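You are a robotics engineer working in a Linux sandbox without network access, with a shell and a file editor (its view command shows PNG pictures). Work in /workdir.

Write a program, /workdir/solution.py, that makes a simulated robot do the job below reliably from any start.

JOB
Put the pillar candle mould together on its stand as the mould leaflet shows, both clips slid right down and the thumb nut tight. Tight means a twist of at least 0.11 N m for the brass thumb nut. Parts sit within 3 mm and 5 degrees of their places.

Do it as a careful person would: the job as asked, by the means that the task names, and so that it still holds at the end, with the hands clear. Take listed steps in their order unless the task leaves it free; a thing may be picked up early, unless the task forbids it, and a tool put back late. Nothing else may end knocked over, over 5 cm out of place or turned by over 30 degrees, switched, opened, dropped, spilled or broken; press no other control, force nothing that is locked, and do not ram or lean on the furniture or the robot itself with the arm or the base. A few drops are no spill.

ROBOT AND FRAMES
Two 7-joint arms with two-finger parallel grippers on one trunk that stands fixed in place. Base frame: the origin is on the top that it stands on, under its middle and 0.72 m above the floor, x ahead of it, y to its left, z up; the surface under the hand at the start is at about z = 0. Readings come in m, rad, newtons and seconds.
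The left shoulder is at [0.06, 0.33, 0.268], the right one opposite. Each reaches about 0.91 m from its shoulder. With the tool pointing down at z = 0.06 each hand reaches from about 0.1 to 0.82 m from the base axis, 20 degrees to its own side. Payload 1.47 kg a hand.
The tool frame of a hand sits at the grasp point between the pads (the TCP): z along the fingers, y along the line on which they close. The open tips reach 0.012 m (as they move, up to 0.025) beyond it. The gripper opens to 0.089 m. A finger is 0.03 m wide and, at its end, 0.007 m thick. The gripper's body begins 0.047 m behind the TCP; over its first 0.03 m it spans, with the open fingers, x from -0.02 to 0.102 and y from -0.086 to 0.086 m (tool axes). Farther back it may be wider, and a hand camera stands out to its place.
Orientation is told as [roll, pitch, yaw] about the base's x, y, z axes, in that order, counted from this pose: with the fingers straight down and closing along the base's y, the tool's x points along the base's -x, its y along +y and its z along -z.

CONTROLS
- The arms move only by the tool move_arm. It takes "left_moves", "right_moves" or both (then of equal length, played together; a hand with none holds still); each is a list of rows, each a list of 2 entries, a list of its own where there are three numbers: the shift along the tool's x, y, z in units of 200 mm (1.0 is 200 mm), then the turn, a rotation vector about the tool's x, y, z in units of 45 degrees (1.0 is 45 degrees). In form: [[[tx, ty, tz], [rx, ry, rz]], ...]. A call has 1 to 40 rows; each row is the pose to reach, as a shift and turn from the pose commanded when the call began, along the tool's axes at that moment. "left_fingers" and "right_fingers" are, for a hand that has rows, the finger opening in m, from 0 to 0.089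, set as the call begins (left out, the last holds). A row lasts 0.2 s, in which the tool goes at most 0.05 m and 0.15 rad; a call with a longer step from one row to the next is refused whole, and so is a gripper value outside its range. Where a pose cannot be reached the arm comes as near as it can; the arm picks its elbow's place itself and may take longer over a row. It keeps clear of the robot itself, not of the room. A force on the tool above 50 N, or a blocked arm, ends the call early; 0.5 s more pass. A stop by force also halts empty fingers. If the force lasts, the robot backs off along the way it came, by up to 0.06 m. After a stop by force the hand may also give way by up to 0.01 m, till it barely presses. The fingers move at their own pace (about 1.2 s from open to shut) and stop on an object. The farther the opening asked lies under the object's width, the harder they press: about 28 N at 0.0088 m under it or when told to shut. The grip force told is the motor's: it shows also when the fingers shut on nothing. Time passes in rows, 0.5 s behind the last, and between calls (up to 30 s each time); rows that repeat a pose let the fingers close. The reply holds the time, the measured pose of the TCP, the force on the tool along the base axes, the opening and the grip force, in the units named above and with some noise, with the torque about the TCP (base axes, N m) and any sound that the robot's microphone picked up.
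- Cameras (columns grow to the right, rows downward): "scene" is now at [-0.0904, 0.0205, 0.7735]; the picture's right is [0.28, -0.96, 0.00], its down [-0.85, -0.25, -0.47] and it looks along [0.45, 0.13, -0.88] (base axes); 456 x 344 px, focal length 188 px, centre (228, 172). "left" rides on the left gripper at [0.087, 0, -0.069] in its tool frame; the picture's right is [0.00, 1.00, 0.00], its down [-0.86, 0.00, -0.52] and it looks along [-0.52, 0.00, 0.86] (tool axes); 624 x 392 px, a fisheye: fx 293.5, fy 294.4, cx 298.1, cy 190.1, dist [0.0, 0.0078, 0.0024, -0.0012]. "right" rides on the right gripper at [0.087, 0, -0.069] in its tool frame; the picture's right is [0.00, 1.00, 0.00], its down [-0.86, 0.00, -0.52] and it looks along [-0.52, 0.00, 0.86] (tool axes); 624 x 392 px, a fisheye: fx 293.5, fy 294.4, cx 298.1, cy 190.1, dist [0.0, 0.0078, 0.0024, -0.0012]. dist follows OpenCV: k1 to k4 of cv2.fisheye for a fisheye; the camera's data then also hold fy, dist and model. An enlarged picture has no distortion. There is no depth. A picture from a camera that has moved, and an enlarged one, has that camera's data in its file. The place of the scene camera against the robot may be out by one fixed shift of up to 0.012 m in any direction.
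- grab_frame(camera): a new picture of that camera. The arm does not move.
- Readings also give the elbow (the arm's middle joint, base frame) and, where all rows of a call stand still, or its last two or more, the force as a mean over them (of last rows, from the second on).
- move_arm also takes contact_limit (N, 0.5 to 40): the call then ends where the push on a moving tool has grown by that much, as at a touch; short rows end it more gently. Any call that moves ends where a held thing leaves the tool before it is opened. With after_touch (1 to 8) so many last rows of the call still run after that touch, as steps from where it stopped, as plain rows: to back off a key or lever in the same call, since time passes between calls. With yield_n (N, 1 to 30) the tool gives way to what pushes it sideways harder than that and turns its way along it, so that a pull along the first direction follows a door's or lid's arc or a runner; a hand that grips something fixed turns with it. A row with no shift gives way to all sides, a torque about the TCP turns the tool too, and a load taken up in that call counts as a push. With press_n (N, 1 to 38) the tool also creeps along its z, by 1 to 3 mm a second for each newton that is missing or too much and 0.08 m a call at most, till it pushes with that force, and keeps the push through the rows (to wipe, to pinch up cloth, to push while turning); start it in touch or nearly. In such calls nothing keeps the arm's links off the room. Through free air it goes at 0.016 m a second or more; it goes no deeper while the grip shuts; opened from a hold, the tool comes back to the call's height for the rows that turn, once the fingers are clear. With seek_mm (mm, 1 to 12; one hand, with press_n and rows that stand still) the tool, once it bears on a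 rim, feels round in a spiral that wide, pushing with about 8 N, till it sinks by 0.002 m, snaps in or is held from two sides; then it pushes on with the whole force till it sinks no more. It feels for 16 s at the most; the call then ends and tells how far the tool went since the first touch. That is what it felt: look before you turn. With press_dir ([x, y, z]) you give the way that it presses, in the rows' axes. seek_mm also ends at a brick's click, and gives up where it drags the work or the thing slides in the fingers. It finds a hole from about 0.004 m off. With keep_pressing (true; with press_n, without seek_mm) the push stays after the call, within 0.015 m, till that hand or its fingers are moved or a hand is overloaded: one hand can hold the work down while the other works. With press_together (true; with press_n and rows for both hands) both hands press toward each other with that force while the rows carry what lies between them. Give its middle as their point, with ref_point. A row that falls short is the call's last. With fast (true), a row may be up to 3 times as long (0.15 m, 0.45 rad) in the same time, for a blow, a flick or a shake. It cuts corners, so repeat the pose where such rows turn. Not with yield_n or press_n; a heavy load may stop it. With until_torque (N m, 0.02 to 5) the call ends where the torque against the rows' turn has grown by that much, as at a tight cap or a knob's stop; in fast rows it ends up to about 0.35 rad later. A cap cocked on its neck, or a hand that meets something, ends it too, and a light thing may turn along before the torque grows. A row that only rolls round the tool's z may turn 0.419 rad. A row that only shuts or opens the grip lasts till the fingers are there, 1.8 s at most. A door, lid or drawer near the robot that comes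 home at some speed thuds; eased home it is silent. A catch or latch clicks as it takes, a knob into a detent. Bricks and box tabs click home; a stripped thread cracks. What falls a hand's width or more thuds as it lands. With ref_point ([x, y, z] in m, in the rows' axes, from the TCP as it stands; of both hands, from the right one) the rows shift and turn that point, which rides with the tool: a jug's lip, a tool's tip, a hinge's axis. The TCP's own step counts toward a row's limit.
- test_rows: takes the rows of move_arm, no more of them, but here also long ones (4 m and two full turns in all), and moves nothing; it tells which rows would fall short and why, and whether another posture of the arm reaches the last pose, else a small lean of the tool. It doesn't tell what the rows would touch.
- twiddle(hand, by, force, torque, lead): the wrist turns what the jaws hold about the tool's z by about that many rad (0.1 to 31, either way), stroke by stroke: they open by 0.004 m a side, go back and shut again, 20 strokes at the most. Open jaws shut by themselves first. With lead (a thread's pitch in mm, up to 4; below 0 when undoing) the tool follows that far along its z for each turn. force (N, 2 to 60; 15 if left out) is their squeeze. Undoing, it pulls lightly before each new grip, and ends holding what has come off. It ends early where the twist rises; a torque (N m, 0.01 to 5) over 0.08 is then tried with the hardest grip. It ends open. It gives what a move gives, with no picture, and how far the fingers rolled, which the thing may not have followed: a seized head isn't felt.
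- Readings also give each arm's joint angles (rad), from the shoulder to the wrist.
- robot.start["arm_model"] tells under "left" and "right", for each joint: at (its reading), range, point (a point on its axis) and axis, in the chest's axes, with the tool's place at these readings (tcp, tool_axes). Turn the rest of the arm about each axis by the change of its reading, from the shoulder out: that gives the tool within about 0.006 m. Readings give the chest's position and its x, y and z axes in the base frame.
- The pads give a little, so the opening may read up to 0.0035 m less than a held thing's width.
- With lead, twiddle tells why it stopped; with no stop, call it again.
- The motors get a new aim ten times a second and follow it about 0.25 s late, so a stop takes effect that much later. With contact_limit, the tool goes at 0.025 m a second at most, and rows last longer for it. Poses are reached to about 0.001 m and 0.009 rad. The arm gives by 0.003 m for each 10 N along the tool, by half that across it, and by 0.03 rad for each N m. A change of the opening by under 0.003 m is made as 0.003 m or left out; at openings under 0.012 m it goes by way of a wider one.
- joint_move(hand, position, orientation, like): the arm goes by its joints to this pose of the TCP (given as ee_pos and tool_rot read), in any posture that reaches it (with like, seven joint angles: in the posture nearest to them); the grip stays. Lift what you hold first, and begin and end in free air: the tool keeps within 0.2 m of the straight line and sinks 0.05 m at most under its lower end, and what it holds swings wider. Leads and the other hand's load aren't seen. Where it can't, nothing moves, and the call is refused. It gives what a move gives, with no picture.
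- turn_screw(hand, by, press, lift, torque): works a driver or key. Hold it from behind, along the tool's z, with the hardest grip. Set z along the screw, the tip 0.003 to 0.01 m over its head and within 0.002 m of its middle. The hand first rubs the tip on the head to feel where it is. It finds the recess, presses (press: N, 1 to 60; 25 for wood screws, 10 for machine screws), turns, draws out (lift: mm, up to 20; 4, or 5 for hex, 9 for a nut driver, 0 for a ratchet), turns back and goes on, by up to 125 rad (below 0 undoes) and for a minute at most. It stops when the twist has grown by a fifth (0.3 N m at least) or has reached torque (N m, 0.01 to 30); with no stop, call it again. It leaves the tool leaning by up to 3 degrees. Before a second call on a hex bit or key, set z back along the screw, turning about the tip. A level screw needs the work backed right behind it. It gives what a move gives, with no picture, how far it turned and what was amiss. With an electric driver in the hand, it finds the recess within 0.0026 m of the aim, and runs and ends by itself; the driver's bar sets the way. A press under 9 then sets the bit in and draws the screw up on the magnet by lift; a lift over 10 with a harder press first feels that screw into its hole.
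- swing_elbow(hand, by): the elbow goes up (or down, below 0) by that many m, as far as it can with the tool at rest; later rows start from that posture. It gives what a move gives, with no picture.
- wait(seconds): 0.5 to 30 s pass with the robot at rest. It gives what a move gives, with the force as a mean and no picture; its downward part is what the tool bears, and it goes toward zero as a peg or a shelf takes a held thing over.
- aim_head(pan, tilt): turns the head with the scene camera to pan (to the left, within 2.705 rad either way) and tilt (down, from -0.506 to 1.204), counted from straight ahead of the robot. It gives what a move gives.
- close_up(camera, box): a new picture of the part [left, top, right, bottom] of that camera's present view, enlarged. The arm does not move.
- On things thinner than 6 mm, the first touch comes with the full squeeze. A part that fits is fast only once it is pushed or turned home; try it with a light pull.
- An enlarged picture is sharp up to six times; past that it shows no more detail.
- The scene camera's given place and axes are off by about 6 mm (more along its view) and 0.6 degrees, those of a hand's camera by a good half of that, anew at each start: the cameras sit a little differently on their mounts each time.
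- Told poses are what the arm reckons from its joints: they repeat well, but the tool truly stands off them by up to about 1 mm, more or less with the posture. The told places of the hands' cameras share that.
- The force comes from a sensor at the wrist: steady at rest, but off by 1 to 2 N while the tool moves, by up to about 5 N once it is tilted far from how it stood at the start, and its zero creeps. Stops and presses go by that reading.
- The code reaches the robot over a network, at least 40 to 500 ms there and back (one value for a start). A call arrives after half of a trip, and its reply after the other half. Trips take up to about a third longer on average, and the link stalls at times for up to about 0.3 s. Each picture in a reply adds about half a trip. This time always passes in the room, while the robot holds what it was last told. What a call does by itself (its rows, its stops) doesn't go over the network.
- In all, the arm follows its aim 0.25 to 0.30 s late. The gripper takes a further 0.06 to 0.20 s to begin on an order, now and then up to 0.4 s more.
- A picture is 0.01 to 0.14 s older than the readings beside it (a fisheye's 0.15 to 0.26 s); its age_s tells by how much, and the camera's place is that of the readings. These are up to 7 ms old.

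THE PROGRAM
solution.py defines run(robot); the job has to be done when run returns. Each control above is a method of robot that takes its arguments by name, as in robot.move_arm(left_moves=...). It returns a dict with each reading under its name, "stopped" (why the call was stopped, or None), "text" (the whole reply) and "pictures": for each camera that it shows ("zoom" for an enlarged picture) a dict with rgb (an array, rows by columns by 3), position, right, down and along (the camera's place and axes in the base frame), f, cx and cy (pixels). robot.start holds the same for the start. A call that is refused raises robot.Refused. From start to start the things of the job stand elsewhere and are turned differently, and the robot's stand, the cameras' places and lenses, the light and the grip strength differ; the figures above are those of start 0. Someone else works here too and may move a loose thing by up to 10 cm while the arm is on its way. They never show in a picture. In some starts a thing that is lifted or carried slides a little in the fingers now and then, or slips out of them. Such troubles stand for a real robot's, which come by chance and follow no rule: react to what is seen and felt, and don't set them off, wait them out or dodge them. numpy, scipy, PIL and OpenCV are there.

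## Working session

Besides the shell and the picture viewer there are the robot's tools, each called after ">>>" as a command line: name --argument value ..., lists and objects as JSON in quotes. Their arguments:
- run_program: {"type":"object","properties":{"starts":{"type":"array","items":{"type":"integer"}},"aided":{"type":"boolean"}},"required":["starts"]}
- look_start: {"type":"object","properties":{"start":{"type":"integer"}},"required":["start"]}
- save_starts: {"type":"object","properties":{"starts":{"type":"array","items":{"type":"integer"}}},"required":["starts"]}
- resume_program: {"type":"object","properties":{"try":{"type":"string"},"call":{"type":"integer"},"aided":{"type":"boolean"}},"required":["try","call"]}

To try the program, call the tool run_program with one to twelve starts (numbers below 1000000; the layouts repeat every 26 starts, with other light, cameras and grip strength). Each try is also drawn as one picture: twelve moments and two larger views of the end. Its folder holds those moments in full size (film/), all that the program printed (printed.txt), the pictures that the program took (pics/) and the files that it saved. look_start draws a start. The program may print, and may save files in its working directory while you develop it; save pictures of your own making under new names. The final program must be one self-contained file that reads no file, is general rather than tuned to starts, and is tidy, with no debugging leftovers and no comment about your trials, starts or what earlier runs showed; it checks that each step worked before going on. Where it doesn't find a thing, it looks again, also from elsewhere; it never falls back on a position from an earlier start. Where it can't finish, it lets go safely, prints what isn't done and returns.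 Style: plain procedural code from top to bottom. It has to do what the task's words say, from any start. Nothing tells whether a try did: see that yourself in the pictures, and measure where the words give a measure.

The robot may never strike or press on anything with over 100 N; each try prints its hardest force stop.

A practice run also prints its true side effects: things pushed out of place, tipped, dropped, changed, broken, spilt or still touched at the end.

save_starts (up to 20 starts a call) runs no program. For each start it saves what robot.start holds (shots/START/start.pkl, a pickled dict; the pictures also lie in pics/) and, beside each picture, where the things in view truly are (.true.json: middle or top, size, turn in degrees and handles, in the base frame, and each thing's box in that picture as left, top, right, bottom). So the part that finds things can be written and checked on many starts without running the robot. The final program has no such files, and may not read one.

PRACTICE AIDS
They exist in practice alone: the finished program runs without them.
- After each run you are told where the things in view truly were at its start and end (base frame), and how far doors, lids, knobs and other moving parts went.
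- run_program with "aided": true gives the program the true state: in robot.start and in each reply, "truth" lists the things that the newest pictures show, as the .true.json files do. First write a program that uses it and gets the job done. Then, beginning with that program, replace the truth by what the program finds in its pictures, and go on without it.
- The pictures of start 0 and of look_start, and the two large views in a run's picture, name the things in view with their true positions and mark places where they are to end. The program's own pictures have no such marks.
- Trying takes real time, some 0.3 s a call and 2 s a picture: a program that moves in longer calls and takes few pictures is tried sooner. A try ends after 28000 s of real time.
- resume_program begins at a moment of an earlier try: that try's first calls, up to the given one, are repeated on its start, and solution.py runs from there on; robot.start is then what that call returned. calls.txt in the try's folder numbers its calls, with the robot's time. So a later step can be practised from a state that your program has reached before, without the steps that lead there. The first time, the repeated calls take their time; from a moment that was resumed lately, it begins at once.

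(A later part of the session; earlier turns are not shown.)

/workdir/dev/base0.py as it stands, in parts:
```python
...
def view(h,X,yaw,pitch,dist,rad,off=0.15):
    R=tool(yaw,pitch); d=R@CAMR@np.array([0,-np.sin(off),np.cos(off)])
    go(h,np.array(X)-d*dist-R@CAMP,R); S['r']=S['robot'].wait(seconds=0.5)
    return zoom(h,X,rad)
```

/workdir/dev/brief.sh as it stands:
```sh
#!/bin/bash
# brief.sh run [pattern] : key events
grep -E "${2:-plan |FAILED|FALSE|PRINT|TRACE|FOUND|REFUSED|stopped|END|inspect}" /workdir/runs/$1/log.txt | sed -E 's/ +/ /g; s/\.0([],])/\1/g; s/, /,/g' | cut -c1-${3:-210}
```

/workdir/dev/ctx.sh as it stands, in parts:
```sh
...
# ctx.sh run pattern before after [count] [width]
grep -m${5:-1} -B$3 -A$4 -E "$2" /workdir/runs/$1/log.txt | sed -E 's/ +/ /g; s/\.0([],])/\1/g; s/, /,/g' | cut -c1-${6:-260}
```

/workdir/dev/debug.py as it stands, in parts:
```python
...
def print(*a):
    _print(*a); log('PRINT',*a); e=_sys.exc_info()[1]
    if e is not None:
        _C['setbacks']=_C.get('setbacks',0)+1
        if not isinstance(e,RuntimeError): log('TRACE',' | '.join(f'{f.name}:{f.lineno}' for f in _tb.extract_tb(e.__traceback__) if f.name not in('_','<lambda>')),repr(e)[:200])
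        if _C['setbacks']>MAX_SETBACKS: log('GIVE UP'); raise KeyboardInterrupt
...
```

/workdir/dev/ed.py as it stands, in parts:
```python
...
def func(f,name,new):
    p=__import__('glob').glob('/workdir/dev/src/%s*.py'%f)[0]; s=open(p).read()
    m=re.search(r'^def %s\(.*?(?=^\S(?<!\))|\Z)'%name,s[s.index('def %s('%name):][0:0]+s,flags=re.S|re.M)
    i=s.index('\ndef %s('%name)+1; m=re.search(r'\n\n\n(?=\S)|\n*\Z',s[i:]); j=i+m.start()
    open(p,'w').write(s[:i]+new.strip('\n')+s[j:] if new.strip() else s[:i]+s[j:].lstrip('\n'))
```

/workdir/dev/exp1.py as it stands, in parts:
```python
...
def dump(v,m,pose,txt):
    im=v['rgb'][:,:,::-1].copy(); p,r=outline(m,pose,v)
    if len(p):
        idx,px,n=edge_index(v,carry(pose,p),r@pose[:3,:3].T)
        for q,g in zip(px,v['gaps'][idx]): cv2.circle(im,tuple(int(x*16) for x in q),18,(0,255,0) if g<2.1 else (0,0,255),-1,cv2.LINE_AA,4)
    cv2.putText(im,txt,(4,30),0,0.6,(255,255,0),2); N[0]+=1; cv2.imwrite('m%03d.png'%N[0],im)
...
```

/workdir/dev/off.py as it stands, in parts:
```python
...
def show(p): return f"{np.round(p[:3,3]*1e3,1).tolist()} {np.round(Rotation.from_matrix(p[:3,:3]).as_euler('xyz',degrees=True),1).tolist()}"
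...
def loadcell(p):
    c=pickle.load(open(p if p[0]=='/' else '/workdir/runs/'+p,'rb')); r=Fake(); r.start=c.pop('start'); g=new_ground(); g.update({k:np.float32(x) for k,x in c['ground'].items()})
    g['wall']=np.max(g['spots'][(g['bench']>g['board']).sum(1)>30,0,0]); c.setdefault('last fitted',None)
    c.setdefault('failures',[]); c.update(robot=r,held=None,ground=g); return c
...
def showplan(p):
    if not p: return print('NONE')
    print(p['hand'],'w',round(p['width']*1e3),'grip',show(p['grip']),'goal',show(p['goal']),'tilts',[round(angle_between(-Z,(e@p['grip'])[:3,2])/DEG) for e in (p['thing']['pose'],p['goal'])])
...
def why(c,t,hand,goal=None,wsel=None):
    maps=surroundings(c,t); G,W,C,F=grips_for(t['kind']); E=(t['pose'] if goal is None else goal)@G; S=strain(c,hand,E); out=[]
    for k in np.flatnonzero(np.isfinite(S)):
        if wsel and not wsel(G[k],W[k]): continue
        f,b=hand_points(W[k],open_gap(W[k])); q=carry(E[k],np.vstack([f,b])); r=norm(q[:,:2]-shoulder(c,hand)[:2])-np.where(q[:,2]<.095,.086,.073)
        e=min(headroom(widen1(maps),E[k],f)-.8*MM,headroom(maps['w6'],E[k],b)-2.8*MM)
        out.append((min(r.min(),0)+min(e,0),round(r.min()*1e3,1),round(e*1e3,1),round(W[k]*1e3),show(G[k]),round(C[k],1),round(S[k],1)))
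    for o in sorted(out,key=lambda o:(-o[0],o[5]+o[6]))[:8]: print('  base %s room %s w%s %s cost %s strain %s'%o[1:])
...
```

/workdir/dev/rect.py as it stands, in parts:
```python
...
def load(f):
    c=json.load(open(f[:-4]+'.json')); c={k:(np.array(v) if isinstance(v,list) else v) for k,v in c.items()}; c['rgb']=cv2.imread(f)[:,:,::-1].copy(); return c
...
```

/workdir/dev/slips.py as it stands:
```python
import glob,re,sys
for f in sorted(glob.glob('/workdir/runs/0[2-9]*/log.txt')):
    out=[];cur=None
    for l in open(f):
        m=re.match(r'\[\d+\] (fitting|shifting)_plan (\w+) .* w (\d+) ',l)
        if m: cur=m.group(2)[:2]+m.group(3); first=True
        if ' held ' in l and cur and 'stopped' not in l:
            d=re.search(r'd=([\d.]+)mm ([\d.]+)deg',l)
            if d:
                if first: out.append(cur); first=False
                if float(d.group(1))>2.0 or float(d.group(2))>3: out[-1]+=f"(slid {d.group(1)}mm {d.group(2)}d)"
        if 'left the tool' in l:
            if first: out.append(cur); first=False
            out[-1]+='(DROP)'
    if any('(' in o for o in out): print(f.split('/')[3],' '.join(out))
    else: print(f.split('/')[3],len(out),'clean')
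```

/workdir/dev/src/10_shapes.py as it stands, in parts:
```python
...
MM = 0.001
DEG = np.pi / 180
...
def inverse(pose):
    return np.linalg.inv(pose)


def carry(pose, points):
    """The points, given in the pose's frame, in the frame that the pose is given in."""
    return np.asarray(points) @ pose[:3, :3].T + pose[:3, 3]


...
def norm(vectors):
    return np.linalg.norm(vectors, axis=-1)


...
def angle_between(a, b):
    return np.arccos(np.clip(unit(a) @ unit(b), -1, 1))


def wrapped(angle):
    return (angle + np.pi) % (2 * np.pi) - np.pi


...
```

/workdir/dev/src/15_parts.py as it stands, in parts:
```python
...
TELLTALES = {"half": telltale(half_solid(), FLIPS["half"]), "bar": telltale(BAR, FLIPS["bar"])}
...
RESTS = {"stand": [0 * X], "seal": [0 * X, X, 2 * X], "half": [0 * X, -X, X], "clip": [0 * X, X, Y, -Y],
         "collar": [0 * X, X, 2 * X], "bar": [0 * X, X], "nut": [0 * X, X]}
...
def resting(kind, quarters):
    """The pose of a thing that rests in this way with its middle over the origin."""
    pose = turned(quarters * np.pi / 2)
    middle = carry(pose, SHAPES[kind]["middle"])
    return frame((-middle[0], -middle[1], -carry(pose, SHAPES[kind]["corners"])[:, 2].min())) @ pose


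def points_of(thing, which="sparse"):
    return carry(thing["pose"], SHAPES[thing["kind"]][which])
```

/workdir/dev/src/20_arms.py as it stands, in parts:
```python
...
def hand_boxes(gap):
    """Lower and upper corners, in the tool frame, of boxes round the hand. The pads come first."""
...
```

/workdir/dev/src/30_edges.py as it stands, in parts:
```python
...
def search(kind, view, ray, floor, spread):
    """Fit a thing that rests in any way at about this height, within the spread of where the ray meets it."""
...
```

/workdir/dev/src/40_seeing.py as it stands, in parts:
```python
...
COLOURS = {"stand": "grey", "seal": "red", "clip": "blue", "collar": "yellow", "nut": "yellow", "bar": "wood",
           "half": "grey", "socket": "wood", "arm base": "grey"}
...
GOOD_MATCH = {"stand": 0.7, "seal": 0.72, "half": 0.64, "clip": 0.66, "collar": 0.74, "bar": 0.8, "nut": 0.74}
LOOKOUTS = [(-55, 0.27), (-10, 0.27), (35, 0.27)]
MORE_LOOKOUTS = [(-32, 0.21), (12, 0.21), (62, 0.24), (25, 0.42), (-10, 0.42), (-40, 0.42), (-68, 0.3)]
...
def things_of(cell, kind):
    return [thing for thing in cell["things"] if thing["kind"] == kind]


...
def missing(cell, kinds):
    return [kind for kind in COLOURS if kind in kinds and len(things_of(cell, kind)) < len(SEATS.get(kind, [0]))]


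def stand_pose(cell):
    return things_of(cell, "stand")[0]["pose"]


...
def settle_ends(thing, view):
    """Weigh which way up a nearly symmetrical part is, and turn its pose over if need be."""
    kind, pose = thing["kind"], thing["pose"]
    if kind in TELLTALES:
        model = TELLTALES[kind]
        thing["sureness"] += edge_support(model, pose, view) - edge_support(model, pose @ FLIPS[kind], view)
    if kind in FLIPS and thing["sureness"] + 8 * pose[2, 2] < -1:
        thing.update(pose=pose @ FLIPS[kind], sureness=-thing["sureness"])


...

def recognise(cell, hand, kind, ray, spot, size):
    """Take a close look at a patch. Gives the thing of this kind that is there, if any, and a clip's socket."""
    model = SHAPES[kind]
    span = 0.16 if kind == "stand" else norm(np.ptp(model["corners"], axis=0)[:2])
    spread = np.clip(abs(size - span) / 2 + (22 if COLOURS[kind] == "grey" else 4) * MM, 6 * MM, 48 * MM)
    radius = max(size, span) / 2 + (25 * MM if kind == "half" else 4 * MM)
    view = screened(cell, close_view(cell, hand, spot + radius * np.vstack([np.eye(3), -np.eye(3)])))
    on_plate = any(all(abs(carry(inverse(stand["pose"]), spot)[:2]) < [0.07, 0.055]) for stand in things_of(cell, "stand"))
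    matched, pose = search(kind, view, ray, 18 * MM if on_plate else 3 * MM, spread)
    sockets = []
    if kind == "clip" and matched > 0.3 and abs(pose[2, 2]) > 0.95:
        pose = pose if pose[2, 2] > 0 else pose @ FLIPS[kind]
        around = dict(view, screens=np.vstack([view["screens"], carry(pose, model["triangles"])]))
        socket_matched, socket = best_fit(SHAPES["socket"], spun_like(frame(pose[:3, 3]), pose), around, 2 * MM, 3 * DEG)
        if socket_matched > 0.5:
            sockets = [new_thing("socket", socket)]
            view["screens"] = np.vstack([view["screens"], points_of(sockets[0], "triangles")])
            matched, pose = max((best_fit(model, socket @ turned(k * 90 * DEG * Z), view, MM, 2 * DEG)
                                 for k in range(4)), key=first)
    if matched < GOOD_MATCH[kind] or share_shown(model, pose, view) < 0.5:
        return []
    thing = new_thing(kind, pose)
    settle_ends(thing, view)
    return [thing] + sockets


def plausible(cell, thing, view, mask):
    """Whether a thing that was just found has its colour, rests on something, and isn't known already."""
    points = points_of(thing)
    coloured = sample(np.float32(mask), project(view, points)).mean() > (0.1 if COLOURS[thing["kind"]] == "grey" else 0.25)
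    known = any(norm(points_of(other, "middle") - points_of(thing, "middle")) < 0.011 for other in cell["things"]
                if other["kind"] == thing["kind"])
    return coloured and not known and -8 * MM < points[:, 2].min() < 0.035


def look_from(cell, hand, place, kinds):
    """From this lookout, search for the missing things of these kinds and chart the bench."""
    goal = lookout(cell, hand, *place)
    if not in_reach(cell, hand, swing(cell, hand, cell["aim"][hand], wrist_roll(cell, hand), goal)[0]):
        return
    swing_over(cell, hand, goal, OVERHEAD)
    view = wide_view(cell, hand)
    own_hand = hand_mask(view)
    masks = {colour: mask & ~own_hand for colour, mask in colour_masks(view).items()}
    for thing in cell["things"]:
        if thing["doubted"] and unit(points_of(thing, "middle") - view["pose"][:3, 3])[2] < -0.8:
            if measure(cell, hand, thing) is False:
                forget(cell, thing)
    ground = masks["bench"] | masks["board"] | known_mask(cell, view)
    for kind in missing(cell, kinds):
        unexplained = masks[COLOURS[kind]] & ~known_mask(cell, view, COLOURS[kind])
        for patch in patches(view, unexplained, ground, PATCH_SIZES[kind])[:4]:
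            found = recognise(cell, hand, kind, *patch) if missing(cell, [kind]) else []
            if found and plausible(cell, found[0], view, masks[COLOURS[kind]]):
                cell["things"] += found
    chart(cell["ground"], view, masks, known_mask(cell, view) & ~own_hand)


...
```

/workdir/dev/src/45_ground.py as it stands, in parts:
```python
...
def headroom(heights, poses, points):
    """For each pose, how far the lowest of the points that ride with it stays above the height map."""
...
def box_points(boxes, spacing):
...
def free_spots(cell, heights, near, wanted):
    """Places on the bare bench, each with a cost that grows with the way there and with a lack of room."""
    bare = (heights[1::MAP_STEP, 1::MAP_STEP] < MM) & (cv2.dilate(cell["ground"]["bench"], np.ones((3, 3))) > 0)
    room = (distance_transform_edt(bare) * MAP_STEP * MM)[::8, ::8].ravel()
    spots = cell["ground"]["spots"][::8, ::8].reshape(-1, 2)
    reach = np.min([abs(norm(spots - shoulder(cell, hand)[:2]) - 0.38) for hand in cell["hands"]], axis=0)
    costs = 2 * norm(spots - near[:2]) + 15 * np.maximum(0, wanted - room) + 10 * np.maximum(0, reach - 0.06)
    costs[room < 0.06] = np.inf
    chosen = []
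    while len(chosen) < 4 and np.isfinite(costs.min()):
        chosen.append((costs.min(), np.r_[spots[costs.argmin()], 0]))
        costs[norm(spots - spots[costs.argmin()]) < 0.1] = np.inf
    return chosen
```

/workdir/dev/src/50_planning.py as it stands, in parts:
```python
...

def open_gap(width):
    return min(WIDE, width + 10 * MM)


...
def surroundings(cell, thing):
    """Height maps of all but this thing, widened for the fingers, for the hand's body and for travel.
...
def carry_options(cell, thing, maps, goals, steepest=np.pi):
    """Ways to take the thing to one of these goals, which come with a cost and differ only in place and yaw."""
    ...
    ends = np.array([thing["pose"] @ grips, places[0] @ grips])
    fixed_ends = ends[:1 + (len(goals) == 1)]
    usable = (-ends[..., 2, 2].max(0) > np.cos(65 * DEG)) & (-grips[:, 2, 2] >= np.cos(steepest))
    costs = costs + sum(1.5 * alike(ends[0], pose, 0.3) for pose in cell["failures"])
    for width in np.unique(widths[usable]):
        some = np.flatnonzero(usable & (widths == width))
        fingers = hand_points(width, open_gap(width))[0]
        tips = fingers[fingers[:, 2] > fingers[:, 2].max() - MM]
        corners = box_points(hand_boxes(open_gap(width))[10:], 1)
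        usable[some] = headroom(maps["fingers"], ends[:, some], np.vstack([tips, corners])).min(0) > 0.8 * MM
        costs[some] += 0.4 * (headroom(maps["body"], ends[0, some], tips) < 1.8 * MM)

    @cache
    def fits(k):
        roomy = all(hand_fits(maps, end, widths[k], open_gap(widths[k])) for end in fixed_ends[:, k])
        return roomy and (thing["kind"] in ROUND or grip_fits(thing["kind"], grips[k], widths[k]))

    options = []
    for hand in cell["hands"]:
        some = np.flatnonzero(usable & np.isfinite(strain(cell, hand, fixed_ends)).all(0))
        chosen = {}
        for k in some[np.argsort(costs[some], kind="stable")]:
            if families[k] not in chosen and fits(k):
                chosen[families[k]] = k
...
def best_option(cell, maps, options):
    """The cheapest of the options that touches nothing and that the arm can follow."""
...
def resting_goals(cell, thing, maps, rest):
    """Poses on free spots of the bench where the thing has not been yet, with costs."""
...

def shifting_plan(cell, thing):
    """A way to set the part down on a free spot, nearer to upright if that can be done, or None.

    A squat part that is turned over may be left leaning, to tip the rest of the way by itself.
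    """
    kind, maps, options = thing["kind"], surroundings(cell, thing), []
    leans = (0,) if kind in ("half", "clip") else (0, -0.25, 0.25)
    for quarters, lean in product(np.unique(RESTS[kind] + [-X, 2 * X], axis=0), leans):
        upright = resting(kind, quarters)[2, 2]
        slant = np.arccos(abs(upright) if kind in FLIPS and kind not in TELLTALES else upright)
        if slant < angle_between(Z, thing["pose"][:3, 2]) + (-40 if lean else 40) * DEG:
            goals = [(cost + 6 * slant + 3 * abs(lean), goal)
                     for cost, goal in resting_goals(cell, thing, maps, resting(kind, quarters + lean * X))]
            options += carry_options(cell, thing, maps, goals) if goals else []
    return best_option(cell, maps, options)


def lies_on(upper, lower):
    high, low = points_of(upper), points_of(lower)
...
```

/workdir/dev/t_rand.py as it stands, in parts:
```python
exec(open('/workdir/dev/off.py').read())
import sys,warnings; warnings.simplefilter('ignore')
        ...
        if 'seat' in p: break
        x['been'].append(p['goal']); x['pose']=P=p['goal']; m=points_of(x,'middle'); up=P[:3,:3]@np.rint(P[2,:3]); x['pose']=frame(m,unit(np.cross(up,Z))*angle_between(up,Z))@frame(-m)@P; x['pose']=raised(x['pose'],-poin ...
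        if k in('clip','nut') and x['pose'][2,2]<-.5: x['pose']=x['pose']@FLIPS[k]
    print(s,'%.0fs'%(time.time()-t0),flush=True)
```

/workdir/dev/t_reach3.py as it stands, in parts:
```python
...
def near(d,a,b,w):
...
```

```bash
cd /workdir; dev/brief.sh 028_start36 'shifting_plan|seal (held)? ?0|FALSE|PRINT' 200 | sed -n '6,34p'; echo; dev/brief.sh 028_start29 'shifting_plan bar|bar held|FAILED|left the|PRINT.*bar' 200 | tail -22; python3 dev/slips.py | grep "^02[78]"
```

```text
[80] PRINT Setback: test drop.
[90] m021 search seal 0.80 v=1.0 [342.1,39.4,13.4] [179.5,-0.5,-14.8] 0.7s
[108] shifting_plan seal [342.1,39.4,13.4] [179.5,-0.5,-14.8] 20.9s left w 49 grip [0,0,-16.8] [-0,25,90] goal [427.5,80,26] [-112.5,0,0] tilts [25,42]
[110] m027 seal 0.85 d=1.7mm 0.8deg [343.2,39.6,12.1] [-179.8,-0,-14.8] 
[113] m028 seal 0.88 d=0.7mm 0.0deg [343.2,40.1,11.7] [180,-0,-14.8] 
[116] m029 seal held 0.88 d=0.6mm 0.6deg [342.9,40.4,41.3] [-179.6,-0.2,-14.8] 
[118] m030 seal held 0.87 d=0.4mm 0.3deg [427.1,80.6,55.8] [-112.4,-0,-0.1] 
[124] m031 seal 0.25 d=21.5mm 21.0deg [427.4,80.5,25.6] [-112.4,-0,-0.1] FAILED
[132] m032 search seal 0.81 v=1.0 [427.1,105.8,12.7] [179.8,-0.3,2.9] 0.6s
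[135] shifting_plan seal [427.1,105.8,12.7] [179.8,-0.3,2.9] 14.5s left w 49 grip [0,0,-16.8] [-0,25,90] goal [427.5,80,26] [-112.5,0,0] tilts [25,42]
[137] m033 seal 0.89 d=1.4mm 0.5deg [427.5,106.7,11.7] [-179.8,-0.1,2.9] 
[140] m034 seal 0.89 d=0.7mm 0.1deg [427.7,107.4,11.7] [180,-0,2.9] 
[143] m035 seal held 0.86 d=0.4mm 0.8deg [427.5,106.5,41] [-179.7,0.5,3] 
[145] m036 seal held 0.87 d=0.6mm 0.6deg [427.2,80.3,56.1] [-112,-0.1,-0.2] 
[151] m037 seal 0.29 d=21.5mm 22.4deg [427.6,79.7,25.7] [-112.4,0.1,-0.1] FAILED
[159] m038 search seal 0.81 v=1.0 [427.3,104.9,12.9] [180,-0.2,-15.6] 1.2s
[162] shifting_plan seal [427.3,104.9,12.9] [180,-0.2,-15.6] 14.1s left w 49 grip [0,0,-16.8] [-0,25,90] goal [427.5,80,26] [-112.5,0,0] tilts [25,42]
[164] m039 seal 0.89 d=2.1mm 0.3deg [428.4,106.3,11.9] [-179.7,-0.1,-15.6] 
[167] m040 seal 0.88 d=0.3mm 0.1deg [428.3,106.5,11.7] [-180,-0.1,-15.6] 
[170] m041 seal held 0.87 d=0.8mm 0.4deg [428.3,106.5,40.8] [-179.7,0.1,-15.7] 
[172] m042 seal held 0.88 d=0.3mm 0.3deg [427.3,79.8,56.2] [-112.7,-0.2,-0.2] 
[178] m043 seal 0.19 d=28.9mm 10.0deg [427.2,79.9,25.5] [-112.5,0.2,-0.2] FAILED
[186] m044 search seal 0.82 v=1.0 [427.3,107.3,13.2] [179.9,-0.2,1.6] 0.8s
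[189] shifting_plan seal [427.3,107.3,13.2] [179.9,-0.2,1.6] 12.0s left w 49 grip [0,0,-16.8] [-0,25,90] goal [427.5,80,26] [-112.5,0,0] tilts [25,42]
[191] m045 seal 0.88 d=1.8mm 0.4deg [428.4,108.1,12.1] [-179.7,-0.1,1.6] 
[194] m046 seal 0.89 d=0.6mm 0.1deg [428.4,108.6,11.8] [180,-0.1,1.6] 
[197] m047 seal held 0.88 d=0.2mm 0.5deg [428.1,108.3,40.8] [-179.9,-0,1.6] 
[199] m048 seal held 0.87 d=0.7mm 0.5deg [427.2,80.7,55.5] [-112.3,0.1,0] 
[205] m049 seal 0.27 d=20.4mm 19.4deg [427.2,79.7,25.8] [-112.3,0.1,0] FAILED

[162] move left [233,344.2,174.7] err [-12.9,384.6,-37.8] F [-0.2,0.3,-0.5] open 0.0696 {} elbow 0.50 stopped in row 5 (left hand): the held thing left the tool; the commanded pose is now the measured
[255] move left [484.5,236.8,178.3] err [229.4,277.2,-45.3] F [-0.8,0.3,-0.6] open 0.07 {} elbow 0.56 heard: thud stopped in row 10 (left hand): the held thing left the tool; the commanded pose is now
[568] m132 bar held 0.99 d=0.7mm 0.2deg [302.8,-353.8,35.6] [0.1,-0.3,8] sure 435 
[572] PRINT TEST DROP bar 33
[594] PRINT Setback: the bar is not between the fingers.
[602] shifting_plan bar [334.7,-123.5,-7.9] [-9.4,6,116] 0.9s NONE
[648] PRINT Setback: there is no way to grip the bar.
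[664] m147 bar held 0.71 d=1.1mm 1.0deg [331.5,-121.5,28.9] [-0.1,1.3,116.8] sure -2 
[666] m148 bar held 0.72 d=1.1mm 1.0deg [236,-40.2,145.3] [0.1,-0.9,-90] sure -2 
[684] shifting_plan bar [236.1,-39.9,122.4] [-179.9,0.5,-90.2] 7.3s right w 76 grip [0,-10.4,-7.4] [-0,-40,-90] goal [427.5,80.9,11.2] [-112.5,0,0] tilts [40,27]
[692] m153 bar held 0.96 d=2.7mm 1.0deg [231.8,-41.1,151.7] [178.7,-0.1,-90.6] sure 39 
[694] m154 bar held 0.99 d=3.3mm 2.5deg [427.3,81,43.3] [-109.9,-0.7,0.2] sure 39 
[704] shifting_plan bar [428.1,73.8,8.4] [-111.3,0.2,-0.3] 5.6s left w 76 grip [0,-17.1,0.4] [0,75,90] goal [432.3,86.8,8] [-90,0,105] tilts [6,15]
[710] shifting_plan bar [428.2,77.6,8] [-90,-0,-0.3] 5.5s left w 76 grip [0,-18.3,12.8] [180,40,-90] goal [429.2,84.5,3.1] [-22.5,0,60] tilts [50,18]
[718] m159 bar held 0.94 d=1.1mm 0.7deg [428.1,76.5,37.9] [-90.9,-0.3,-0.1] sure 44 
[720] m160 bar held 0.98 d=1.2mm 0.6deg [427.5,84.5,32] [-22.6,-0.8,59.2] sure 44 
[740] m164 bar held 1.00 d=0.5mm 0.1deg [430.4,85.4,29.5] [-0.1,-0.1,60.5] sure 166 
[741] move left [326.8,0.5,149.4] err [90.5,40.7,-14.8] F [-1.3,0.2,-0.5] open 0.066 {} elbow 0.56 heard: thud stopped in row 10 (left hand): the held thing left the tool; the commanded pose is now th
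[774] shifting_plan bar [343.1,18.7,7.9] [-90.1,0,72.9] 9.5s left w 76 grip [0,-15.9,16.9] [-180,-80,90] goal [402.1,-35.9,3.1] [-22.5,0,-45] tilts [10,57]
[783] m173 bar held 0.99 d=0.5mm 0.2deg [342.9,18.6,37.4] [-90.1,-0.1,72.9] sure 106 
[784] move left [344.7,6.2,129.7] err [-29.6,28.2,-15.3] F [-1.4,-0.1,-0.7] open 0.066 {} elbow 0.56 stopped in row 14 (left hand): the held thing left the tool; the commanded pose is now the measured
027_start10 se49 ha80 ha80(slid 3.6mm 1.5d) ha80(slid 6.3mm 4.8d) ha80 ha80(DROP) ha80 ha80
027_start11 7 clean
027_start12 8 clean
027_start16 8 clean
027_start24 se49(DROP) se49 ha80 ha80(DROP) ha80 ha80 ha80 ha80(slid 6.3mm 4.8d) ha80
027_start25 se49 ha80 ha80 ha80 ha80 ha80 ha80(slid 3.4mm 1.9d)
027_start26 7 clean
027_start33 7 clean
028_start27 10 clean
028_start29 se49 se49 ha80(DROP) ha80 ha80 ha80(DROP) ha80 ha80 cl19 cl19(slid 2.9mm 1.6d) cl12 cl19 co59 co59 ba16 ba16 ba76(slid 2.7mm 1.0d)(slid 3.3mm 2.5d) ba76 ba76(DROP) ba76(DROP)
028_start30 9 clean
028_start33 12 clean
028_start36 100 clean
028_start37 se49 se49 ha80 ha80(DROP) ha80(DROP) ha80 ha80 cl19 cl19 cl19 co59 co59 co59 co59 ba16 ba16 nu26(DROP) nu26
028_start38 se49 se49 se49 se49(DROP) se49(DROP) se49 ha80 ha80(DROP) ha80(slid 4.1mm 4.1d) ha80 cl19 cl19 cl19 co59
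028_start43 se49 ha80 ha80 ha80 ha80 ha80 ha80 ha80 cl19 cl19(slid 2.2mm 0.8d)(slid 2.3mm 1.2d) co59 ba16 nu26
```

```bash
cd /workdir && sed -n '/^\[572\] PRINT/,/^\[692\]/p' runs/028_start29/log.txt | grep -E "m[0-9]+ (search )?bar" | sed -E 's/ +/ /g; s/\.0([],])/\1/g; s/, /,/g' | cut -c1-140; ls runs/028_start29/m1[34]*.pkl | tr '\n' ' '; f=$(sed -n '/^\[572\] PRINT/,/^\[692\]/p' runs/028_start29/log.txt | grep -oE "m[0-9]+ (search )?bar" | cut -d' ' -f1 | head -10 | sed 's/^/runs\/028_start29\//; s/$/.jpg/'); python3 dev/tile.py /tmp/a.png 5 0.45 0 $f
```

```text
[585] m135 search bar 0.45 v=0.2 [238.2,-34.5,15.4] [-21.4,-9.6,105.4] 0.4s
[586] m136 search bar 0.91 v=1.0 [332.1,-121.6,-0.1] [-3.9,0.3,116.6] 0.4s
[591] m137 bar 0.90 d=0.9mm 3.9deg [331.8,-121.6,0.7] [-0,0,116.5] sure 10 
[594] m138 bar 0.86 d=1.8mm 0.1deg [330.8,-122.4,9.4] [-179.9,-0,116.4] sure 20 
[601] m140 bar 0.84 d=7.8mm 11.2deg [334.7,-123.5,-7.9] [-9.4,6,116] sure -5 
[606] m141 search bar 0.00 v=0.1 [230.7,-28.7,26] [90,0,110] 0.1s
[610] m142 search bar 0.80 v=1.0 [331.1,-123.7,3.2] [-0.4,0.6,116.4] 0.9s
[653] m144 bar 0.91 d=3.4mm 3.4deg [332,-121.7,0.5] [-3.8,0.3,116.6] sure 24 
[658] m145 bar 0.82 d=0.8mm 3.5deg [331.4,-122,0.8] [-0.3,0.5,116.6] sure 19 
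[661] m146 bar 0.82 d=0.7mm 0.4deg [331.1,-121.9,0.2] [-0.2,0.3,116.6] sure -2 
[664] m147 bar held 0.71 d=1.1mm 1.0deg [331.5,-121.5,28.9] [-0.1,1.3,116.8] sure -2 
[666] m148 bar held 0.72 d=1.1mm 1.0deg [236,-40.2,145.3] [0.1,-0.9,-90] sure -2 
[676] m149 bar 0.95 d=0.8mm 0.3deg [235.7,-40.2,122.6] [-179.8,0.3,-90] sure 12 
[681] m150 bar 0.77 d=0.5mm 0.3deg [236.1,-39.9,122.4] [-179.9,0.5,-90.2] sure 21 
[686] m151 bar 0.86 d=1.2mm 0.6deg [235.5,-40.6,121.8] [179.9,-0,-90.1] sure 34 
[689] m152 bar 0.87 d=0.6mm 0.2deg [234.9,-40.5,121.8] [179.7,-0,-90.2] sure 39 
[692] m153 bar held 0.96 d=2.7mm 1.0deg [231.8,-41.1,151.7] [178.7,-0.1,-90.6] sure 39 
runs/028_start29/m135.pkl runs/028_start29/m136.pkl runs/028_start29/m141.pkl runs/028_start29/m142.pkl 
```

View /tmp/a.png

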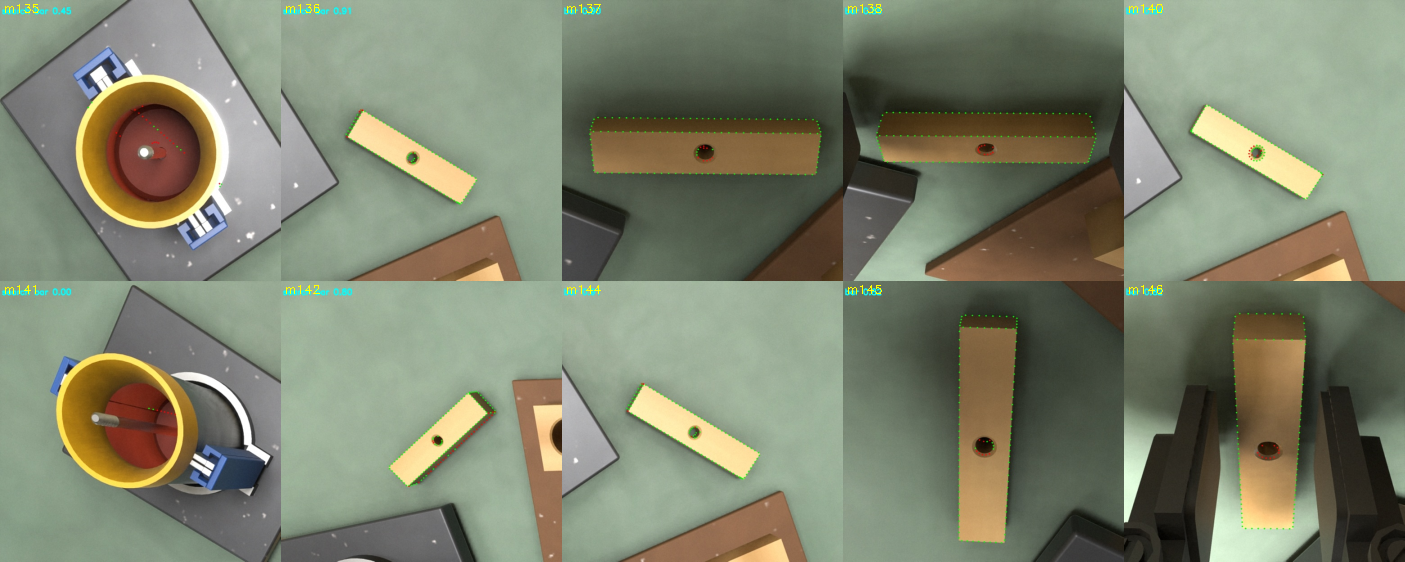

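```bash
cd /workdir && cat > /tmp/e.py <<'E'
import sys; sys.path.insert(0,'/workdir/dev'); from ed import *
sub('40','''    """Weigh which way up a nearly symmetrical part is, and turn its pose over if need be."""
    kind, pose = thing["kind"], thing["pose"]
    if kind in TELLTALES:
''','''    """Weigh which way up a nearly symmetrical part is, and turn its pose over if need be. Only near views tell."""
    kind, pose = thing["kind"], thing["pose"]
    if kind in TELLTALES and norm(points_of(thing, "middle") - view["pose"][:3, 3]) < 0.3:
''')
sub('40','''LOOKOUTS = [(-55''','''PERCHES = {"seal": 0.128, "half": 0.094, "clip": 0.094, "collar": 0.09, "bar": 0.114, "nut": 0.124}
LOOKOUTS = [(-55''',1)
sub('40','''def recognise(cell, hand, kind, ray, spot, size):
''','''def floors_under(cell, kind, eye, ray):
    """The heights at which a thing on this ray may rest: perched on the mould, on the stand's plate, on the bench."""
    floors = []
    for stand in things_of(cell, "stand"):
        for height, extent in ((PERCHES[kind], [0.045, 0.035]), (0.018, [0.07, 0.055])):
            spot = carry(inverse(stand["pose"]), eye + ray * (height + 0.008 - eye[2]) / ray[2])
            if all(abs(spot[:2]) < extent):
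                floors.append(height)
    return floors + [0.003]


def recognise(cell, hand, kind, floor, ray, spot, size):
''')
sub('40','''    on_plate = any(all(abs(carry(inverse(stand["pose"]), spot)[:2]) < [0.07, 0.055]) for stand in things_of(cell, "stand"))
    matched, pose = search(kind, view, ray, 18 * MM if on_plate else 3 * MM, spread)
''','''    matched, pose = search(kind, view, ray, floor, spread)
''')
sub('40','def plausible(cell, thing, view, mask):','def plausible(cell, thing, floor, view, mask):')
sub('40','-8 * MM < points[:, 2].min() < 0.035','-0.012 < points[:, 2].min() - floor < 0.032')
sub('40','''            found = recognise(cell, hand, kind, *patch) if missing(cell, [kind]) else []
            if found and plausible(cell, found[0], view, masks[COLOURS[kind]]):
                cell["things"] += found
''','''            for floor in floors_under(cell, kind, view["pose"][:3, 3], patch[0]) if missing(cell, [kind]) else []:
                found = recognise(cell, hand, kind, floor, *patch)
                if found and plausible(cell, found[0], floor, view, masks[COLOURS[kind]]):
                    cell["things"] += found
                    break
''')
func('50','shifting_plan','''
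def shifting_plan(cell, thing):
    """A way to set the part down on a free spot, nearer to upright if that can be done, or None.

    A squat part that is turned over may be left leaning, to tip onto its foot by itself.
    """
    kind, maps, options = thing["kind"], surroundings(cell, thing), []
    now = angle_between(Z, thing["pose"][:3, 2])
    rests = [(resting(kind, quarters), 6, 40 * DEG) for quarters in np.unique(RESTS[kind] + [-X, 2 * X], axis=0)]
    if kind not in ("half", "clip"):
        rests += [(resting(kind, lean * X), 2, -40 * DEG) for lean in (-0.45, -0.25, 0.25, 0.45)]
    for rest, weight, leeway in rests:
        slant = angle_between(Z, rest[:3, 2])
        goals = resting_goals(cell, thing, maps, rest) if slant < now + leeway else []
        if goals:
            options += carry_options(cell, thing, maps, [(cost + weight * slant, goal) for cost, goal in goals])
    return best_option(cell, maps, options)
''')
E
python3 /tmp/e.py; (python3 dev/t_rand.py 027_start33/cell39.pkl 3 -0.35 > /tmp/o1 2>&1 &  python3 dev/t_rand.py 025_start21/cell64.pkl 4 0.0 > /tmp/o2 2>&1; wait); cat /tmp/o1 /tmp/o2
```

```text
bar [1. 0. 0.] at [ 0.24 -0.25]: ba90(w10,10,10) ba40(w76,20,29) ba0(w76,10,35) FIT(w16,5,5) 11s
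bar [2. 0. 0.] at [ 0.33 -0.5 ]: ba180(w16,0,0) ba180(w16,0,0) ba180(w76,0,0) ba180(w16,0,0) ba180(w16,0,0) ba180(w76,0,0) 15s
half [1. 0. 0.] at [ 0.39 -0.21]: ha0(w80,30,60) FIT(w80,20,17) 14s
half [-1. -0. -0.] at [ 0.37 -0.45]: ha0(w80,45,45) FIT(w80,25,22) 10s
clip [1. 0. 0.] at [ 0.2  -0.15]: cl0(w12,50,40) FIT(w19,15,15) 8s
clip [0. 1. 0.] at [ 0.34 -0.24]: cl90(w19,0,0) cl0(w19,35,55) FIT(w12,15,15) 9s
clip [-0. -1. -0.] at [ 0.32 -0.09]: cl0(w19,40,50) FIT(w19,15,15) 6s
seal [2. 0. 0.] at [ 0.18 -0.02]: se180(w49,0,0) se90(w49,30,60) se40(w49,35,14) FIT(w49,21,35) 13s
collar [2. 0. 0.] at [ 0.41 -0.15]: co90(w59,35,56) co40(w59,35,14) FIT(w59,26,25) 10s
collar [1. 0. 0.] at [ 0.32 -0.43]: co40(w59,21,37) FIT(w59,45,0) 5s
nut [1. 0. 0.] at [ 0.32 -0.18]: nu40(w26,42,14) nu0(w26,35,10) FIT(w26,5,5) 8s
bar [1. 0. 0.] at [0.4  0.03]: ba40(w76,20,29) FIT(w76,15,30) 7s
bar [2. 0. 0.] at [0.14 0.12]: ba180(w16,5,5) ba180(w16,0,0) ba180(w76,0,0) ba180(w16,0,0) ba180(w16,0,0) ba180(w76,0,0) 18s
half [1. 0. 0.] at [0.13 0.13]: ha0(w80,35,55) FIT(w80,5,2) 18s
half [-1. -0. -0.] at [0.37 0.19]: ha0(w80,40,50) FIT(w80,0,3) 16s
clip [1. 0. 0.] at [ 0.16 -0.25]: cl0(w12,40,50) FIT(w19,5,5) 16s
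clip [0. 1. 0.] at [0.19 0.44]: ha0(w5,5,5) cl90(w19,15,15) cl90(w19,5,5) cl90(w19,0,0) cl90(w19,15,15) cl90(w19,5,5) 10s
clip [-0. -1. -0.] at [0.35 0.09]: cl0(w19,40,50) FIT(w19,5,5) 13s
seal [2. 0. 0.] at [0.28 0.2 ]: se90(w49,45,45) se40(w49,35,14) FIT(w49,20,25) 14s
collar [2. 0. 0.] at [ 0.14 -0.07]: co180(w59,5,5) co90(w59,40,52) co40(w59,30,19) FIT(w59,25,20) 20s
collar [1. 0. 0.] at [0.27 0.1 ]: co40(w59,35,14) FIT(w59,25,20) 7s
nut [1. 0. 0.] at [ 0.3  -0.32]: nu40(w26,10,39) FIT(w26,20,25) 7s
```

```bash
cd /workdir && cat > /tmp/e.py <<'E'
import sys; sys.path.insert(0,'/workdir/dev'); from ed import *
func('50','shifting_plan','''
def shifting_plan(cell, thing):
    """A way to set the part down on a free spot, nearer to upright if that can be done, or None."""
    kind, maps, now = thing["kind"], surroundings(cell, thing), slant(thing["pose"])
    rests = [resting(kind, quarters) for quarters in np.unique(RESTS[kind] + [-X, 2 * X], axis=0)]
    leaning = [resting(kind, side * lean / 90 * X) for lean in LEANS.get(kind, ()) for side in (1, -1)]
    better = [rest for rest in rests + leaning if slant(rest) < now - 40 * DEG]
    for choice in (better, [rest for rest in rests if abs(slant(rest) - now) <= 40 * DEG]):
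        options = []
        for rest in choice:
            goals = [(cost + 4 * slant(rest), goal) for cost, goal in resting_goals(cell, thing, maps, rest)]
            options += carry_options(cell, thing, maps, goals) if goals else []
        plan = best_option(cell, maps, options)
        if plan:
            return plan
    return None
''')
sub('50','''

def open_gap(width):''','''
# Slants in degrees at which a squat part may be let go while it is turned over: it tips the rest of the way.
LEANS = {"seal": (20, 40), "collar": (20, 40), "bar": (20, 35, 100, 110), "nut": (20, 40)}


def open_gap(width):''')
sub('10','''def wrapped(angle):''','''def slant(pose):
    return angle_between(Z, pose[:3, 2])


def wrapped(angle):''')
s=open('/workdir/dev/t_rand.py').read()
s=s.replace("np.rint(P[2,:3])","(np.sign(P[2,:3])*(abs(P[2,:3])==abs(P[2,:3]).max()))").replace("    print(s,","    if 'FIT' not in s: pickle.dump(c['things'],open('/tmp/stuck_%s.pkl'%k,'wb'))\n    print(s,")
open('/workdir/dev/t_rand.py','w').write(s)
E
python3 /tmp/e.py; (python3 dev/t_rand.py 027_start33/cell39.pkl 3 -0.35 > /tmp/o1 2>&1 &  python3 dev/t_rand.py 025_start21/cell64.pkl 4 0.0 > /tmp/o2 2>&1; wait); cat /tmp/o1 /tmp/o2
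```

```text
bar [1. 0. 0.] at [ 0.24 -0.25]: ba90(w10,10,10) ba35(w76,35,20) FIT(w76,10,10) 8s
bar [2. 0. 0.] at [ 0.33 -0.5 ]: ba180(w16,0,0) ba110(w76,55,15) ba35(w76,15,40) FIT(w16,5,5) 7s
half [1. 0. 0.] at [ 0.39 -0.21]: ha0(w80,30,60) FIT(w80,20,17) 11s
half [-1. -0. -0.] at [ 0.37 -0.45]: ha0(w80,45,45) FIT(w80,25,22) 6s
clip [1. 0. 0.] at [ 0.2  -0.15]: cl0(w12,50,40) FIT(w19,15,15) 8s
clip [0. 1. 0.] at [ 0.34 -0.24]: cl90(w19,0,0) cl0(w19,35,55) FIT(w12,15,15) 7s
clip [-0. -1. -0.] at [ 0.32 -0.09]: cl0(w19,40,50) FIT(w19,15,15) 5s
seal [2. 0. 0.] at [ 0.18 -0.02]: se180(w49,0,0) se90(w49,30,60) se20(w49,45,25) FIT(w49,0,0) 13s
collar [2. 0. 0.] at [ 0.41 -0.15]: co90(w59,35,56) co0(w59,52,40) FIT(w59,15,15) 7s
collar [1. 0. 0.] at [ 0.32 -0.43]: co40(w59,21,37) FIT(w59,15,15) 4s
nut [1. 0. 0.] at [ 0.32 -0.18]: nu40(w26,42,15) FIT(w26,5,5) 4s
bar [1. 0. 0.] at [0.4  0.03]: ba35(w76,25,30) FIT(w16,0,0) 6s
bar [2. 0. 0.] at [0.14 0.12]: ba180(w16,5,5) ba110(w76,60,10) ba35(w76,35,20) FIT(w16,0,0) 11s
half [1. 0. 0.] at [0.13 0.13]: ha0(w80,35,55) FIT(w80,5,2) 19s
half [-1. -0. -0.] at [0.37 0.19]: ha0(w80,40,50) FIT(w80,0,3) 13s
clip [1. 0. 0.] at [ 0.16 -0.25]: cl0(w12,40,50) FIT(w19,5,5) 14s
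clip [0. 1. 0.] at [0.19 0.44]: ha0(w5,5,5) cl90(w19,15,15) cl90(w19,5,5) cl90(w19,0,0) cl90(w19,15,15) cl90(w19,5,5) 18s
clip [-0. -1. -0.] at [0.35 0.09]: cl0(w19,40,50) FIT(w19,5,5) 12s
seal [2. 0. 0.] at [0.28 0.2 ]: se90(w49,45,45) se20(w49,45,25) FIT(w49,0,0) 10s
collar [2. 0. 0.] at [ 0.14 -0.07]: co180(w59,5,5) co90(w59,40,52) co0(w59,52,40) FIT(w59,0,0) 16s
collar [1. 0. 0.] at [0.27 0.1 ]: co20(w59,40,30) FIT(w59,0,0) 6s
nut [1. 0. 0.] at [ 0.3  -0.32]: nu40(w26,10,40) FIT(w26,0,0) 6s
```

```bash
cd /workdir && cat > /tmp/t.py <<'E'
exec(open('/workdir/dev/off.py').read())
import warnings; warnings.simplefilter('ignore')
c=loadcell('025_start21/cell64.pkl'); c['things']=pickle.load(open('/tmp/stuck_clip.pkl','rb')); t=things_of(c,'clip')[0]
print([show(p) for p in t['been']]); print(show(t['pose']),t['pose'][:3,2])
maps=surroundings(c,t); g=resting_goals(c,t,maps,resting('clip',0*X)); o=carry_options(c,t,maps,g); print(len(g),len(o))
for cost,p in sorted(o,key=first)[:4]: print(cost); showplan(p)
why(c,t,'left',None,lambda G,w: -G[2,2]>.45)
print(free_spots(c,maps['exact'],points_of(t,'middle'),.13))
E
python3 /tmp/t.py
```

```text
['[9.7, 742.6, 5.8] [15.0, 90.0, 0.0]', '[18.8, 878.2, 5.8] [45.0, 90.0, 0.0]', '[52.6, 791.3, 5.8] [105.0, 90.0, 0.0]', '[18.8, 732.8, 5.8] [-45.0, 90.0, 0.0]', '[-62.3, 676.4, 5.8] [-15.0, 90.0, 0.0]']
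[-62.3, 676.4, 5.8] [-15.0, 90.0, 0.0] [0.97 0.26 0.  ]
96 0
  base 216.9 room 0.4 w19 [-25.0, 0.0, 43.7] [180.0, -60.0, 0.0] cost 1.2 strain 0.5
  base 216.6 room 0.2 w19 [-24.8, 0.0, 39.0] [180.0, -60.0, 0.0] cost 1.3 strain 0.5
  base 216.3 room 0.5 w19 [-25.1, -0.0, 34.5] [180.0, -60.0, 0.0] cost 1.4 strain 0.5
  base 216.6 room 1.1 w19 [-25.7, 0.0, 39.5] [180.0, -60.0, 0.0] cost 1.4 strain 0.5
  base 216.1 room 0.4 w19 [-25.1, -0.0, 31.6] [180.0, -60.0, 0.0] cost 1.4 strain 0.5
  base 220.1 room 0.4 w19 [-25.0, 0.0, 68.7] [180.0, -60.0, 0.0] cost 1.5 strain 0.5
  base 219.4 room 0.2 w19 [-24.8, 0.0, 64.0] [180.0, -60.0, 0.0] cost 1.5 strain 0.5
  base 217.0 room 0.6 w19 [-25.2, 0.0, 41.7] [180.0, -55.0, 0.0] cost 1.4 strain 0.6
[(np.float64(0.17306646122227154), array([0.04, 0.73, 0.  ])), (np.float64(0.9630000000000001), array([-0.03,  0.66,  0.  ])), (np.float64(1.056502787880447), array([0.09, 0.64, 0.  ])), (np.float64(1.20418784621116), array([0.04, 0.85, 0.  ]))]
```

```bash
cd /workdir && cat > /tmp/e.py <<'E'
import sys; sys.path.insert(0,'/workdir/dev'); from ed import *
sub('50','''        usable[some] = headroom(maps["fingers"], ends[:, some], np.vstack([tips, corners])).min(0) > 0.8 * MM
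        costs[some] += 0.4 * (headroom(maps["body"], ends[0, some], tips) < 1.8 * MM)
''','''        costs[some] += 0.4 * (headroom(maps["body"], ends[0, some], tips) < 1.8 * MM)
        for poses in ([thing["pose"]], places[::1 + len(places) // 5]):
            room = np.max([headroom(maps["fingers"], pose @ grips[some], corners) for pose in poses], axis=0)
            usable[some] = room > 0.8 * MM
            some = some[usable[some]]
''')
sub('50','''        corners = box_points(hand_boxes(open_gap(width))[10:], 1)
''','''        corners = np.vstack([tips, box_points(hand_boxes(open_gap(width))[10:], 1)])
''')
sub('50','[:12:3]','[:36:3]')
sub('45','''    costs = 2 * norm(spots - near[:2]) + 15 * np.maximum(0, wanted - room) + 10 * np.maximum(0, reach - 0.06)
''','''    way = norm(spots - near[:2]) + norm(spots - stand_pose(cell)[:2, 3])
    costs = 1.8 * way + 15 * np.maximum(0, wanted - room) + 10 * np.maximum(0, reach - 0.06)
''')
sub('45','a cost that grows with the way there and with a lack of room','a cost that grows with the way there and on to the stand, and with lack of room')
sub('50','''    better = [rest for rest in rests + leaning if slant(rest) < now - 40 * DEG]
''','''    better = [rest for rest in rests + leaning if slant(kind, rest) < now - 40 * DEG]
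''')
sub('50','slant(thing["pose"])','slant(thing["kind"], thing["pose"])')
sub('50','abs(slant(rest) - now)','abs(slant(kind, rest) - now)')
sub('50','4 * slant(rest)','4 * slant(kind, rest)')
sub('10','''def slant(pose):
    return angle_between(Z, pose[:3, 2])


''','')
sub('15','''def points_of(''','''def slant(kind, pose):
    """How far a part is from upright. A clip and the nut are the same either way up."""
    angle = angle_between(Z, pose[:3, 2])
    return min(angle, np.pi - angle) if kind in ("clip", "nut") else angle


def points_of(''')
E
python3 /tmp/e.py; (python3 dev/t_rand.py 027_start33/cell39.pkl 5 -0.35 > /tmp/o1 2>&1 &  python3 dev/t_rand.py 025_start21/cell64.pkl 4 0.0 > /tmp/o2 2>&1; wait); cat /tmp/o1 /tmp/o2
```

```text
bar [1. 0. 0.] at [ 0.36 -0.06]: ba35(w76,15,40) FIT(w76,10,10) 6s
bar [2. 0. 0.] at [ 0.24 -0.71]: ba110(w76,10,60) ba35(w76,35,20) FIT(w76,10,10) 5s
half [1. 0. 0.] at [ 0.46 -0.2 ]: ha0(w80,45,45) FIT(w80,15,18) 13s
half [-1. -0. -0.] at [ 0.37 -0.46]: ha0(w80,45,45) FIT(w80,25,22) 7s
clip [1. 0. 0.] at [ 0.31 -0.67]: cl0(w12,30,60) FIT(w12,20,20) 9s
clip [0. 1. 0.] at [0.23 0.01]: ha0(w80,0,0) cl180(w19,45,45) FIT(w12,15,15) 18s
clip [-0. -1. -0.] at [ 0.32 -0.04]: cl0(w19,40,50) FIT(w12,20,20) 6s
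seal [2. 0. 0.] at [ 0.39 -0.01]: se90(w49,50,40) se20(w49,45,25) FIT(w49,0,0) 8s
collar [2. 0. 0.] at [ 0.33 -0.37]: co90(w59,35,56) co20(w59,45,25) FIT(w59,15,15) 9s
collar [1. 0. 0.] at [ 0.28 -0.32]: co40(w59,18,42) FIT(w59,15,15) 5s
nut [1. 0. 0.] at [ 0.37 -0.44]: nu40(w26,40,10) FIT(w26,5,5) 5s
bar [1. 0. 0.] at [0.4  0.03]: ba35(w76,25,30) FIT(w16,0,0) 7s
bar [2. 0. 0.] at [0.14 0.12]: ba110(w76,10,60) ba35(w76,35,20) FIT(w16,0,0) 7s
half [1. 0. 0.] at [0.13 0.13]: ha0(w80,35,55) FIT(w80,5,2) 20s
half [-1. -0. -0.] at [0.37 0.19]: ha0(w80,40,50) FIT(w80,0,3) 14s
clip [1. 0. 0.] at [ 0.16 -0.25]: cl0(w12,40,50) FIT(w19,5,5) 15s
clip [0. 1. 0.] at [0.19 0.44]: ha0(w5,5,5) cl0(w19,30,60) FIT(w19,0,0) 17s
clip [-0. -1. -0.] at [0.35 0.09]: cl0(w19,35,55) FIT(w19,5,5) 11s
seal [2. 0. 0.] at [0.28 0.2 ]: se90(w49,45,45) se20(w49,45,25) FIT(w49,0,0) 9s
collar [2. 0. 0.] at [ 0.14 -0.07]: co180(w59,5,5) co90(w59,50,42) co0(w59,52,40) FIT(w59,0,0) 13s
collar [1. 0. 0.] at [0.27 0.1 ]: co20(w59,40,30) FIT(w59,0,0) 6s
nut [1. 0. 0.] at [ 0.3  -0.32]: nu40(w26,10,40) FIT(w26,0,0) 6s
```

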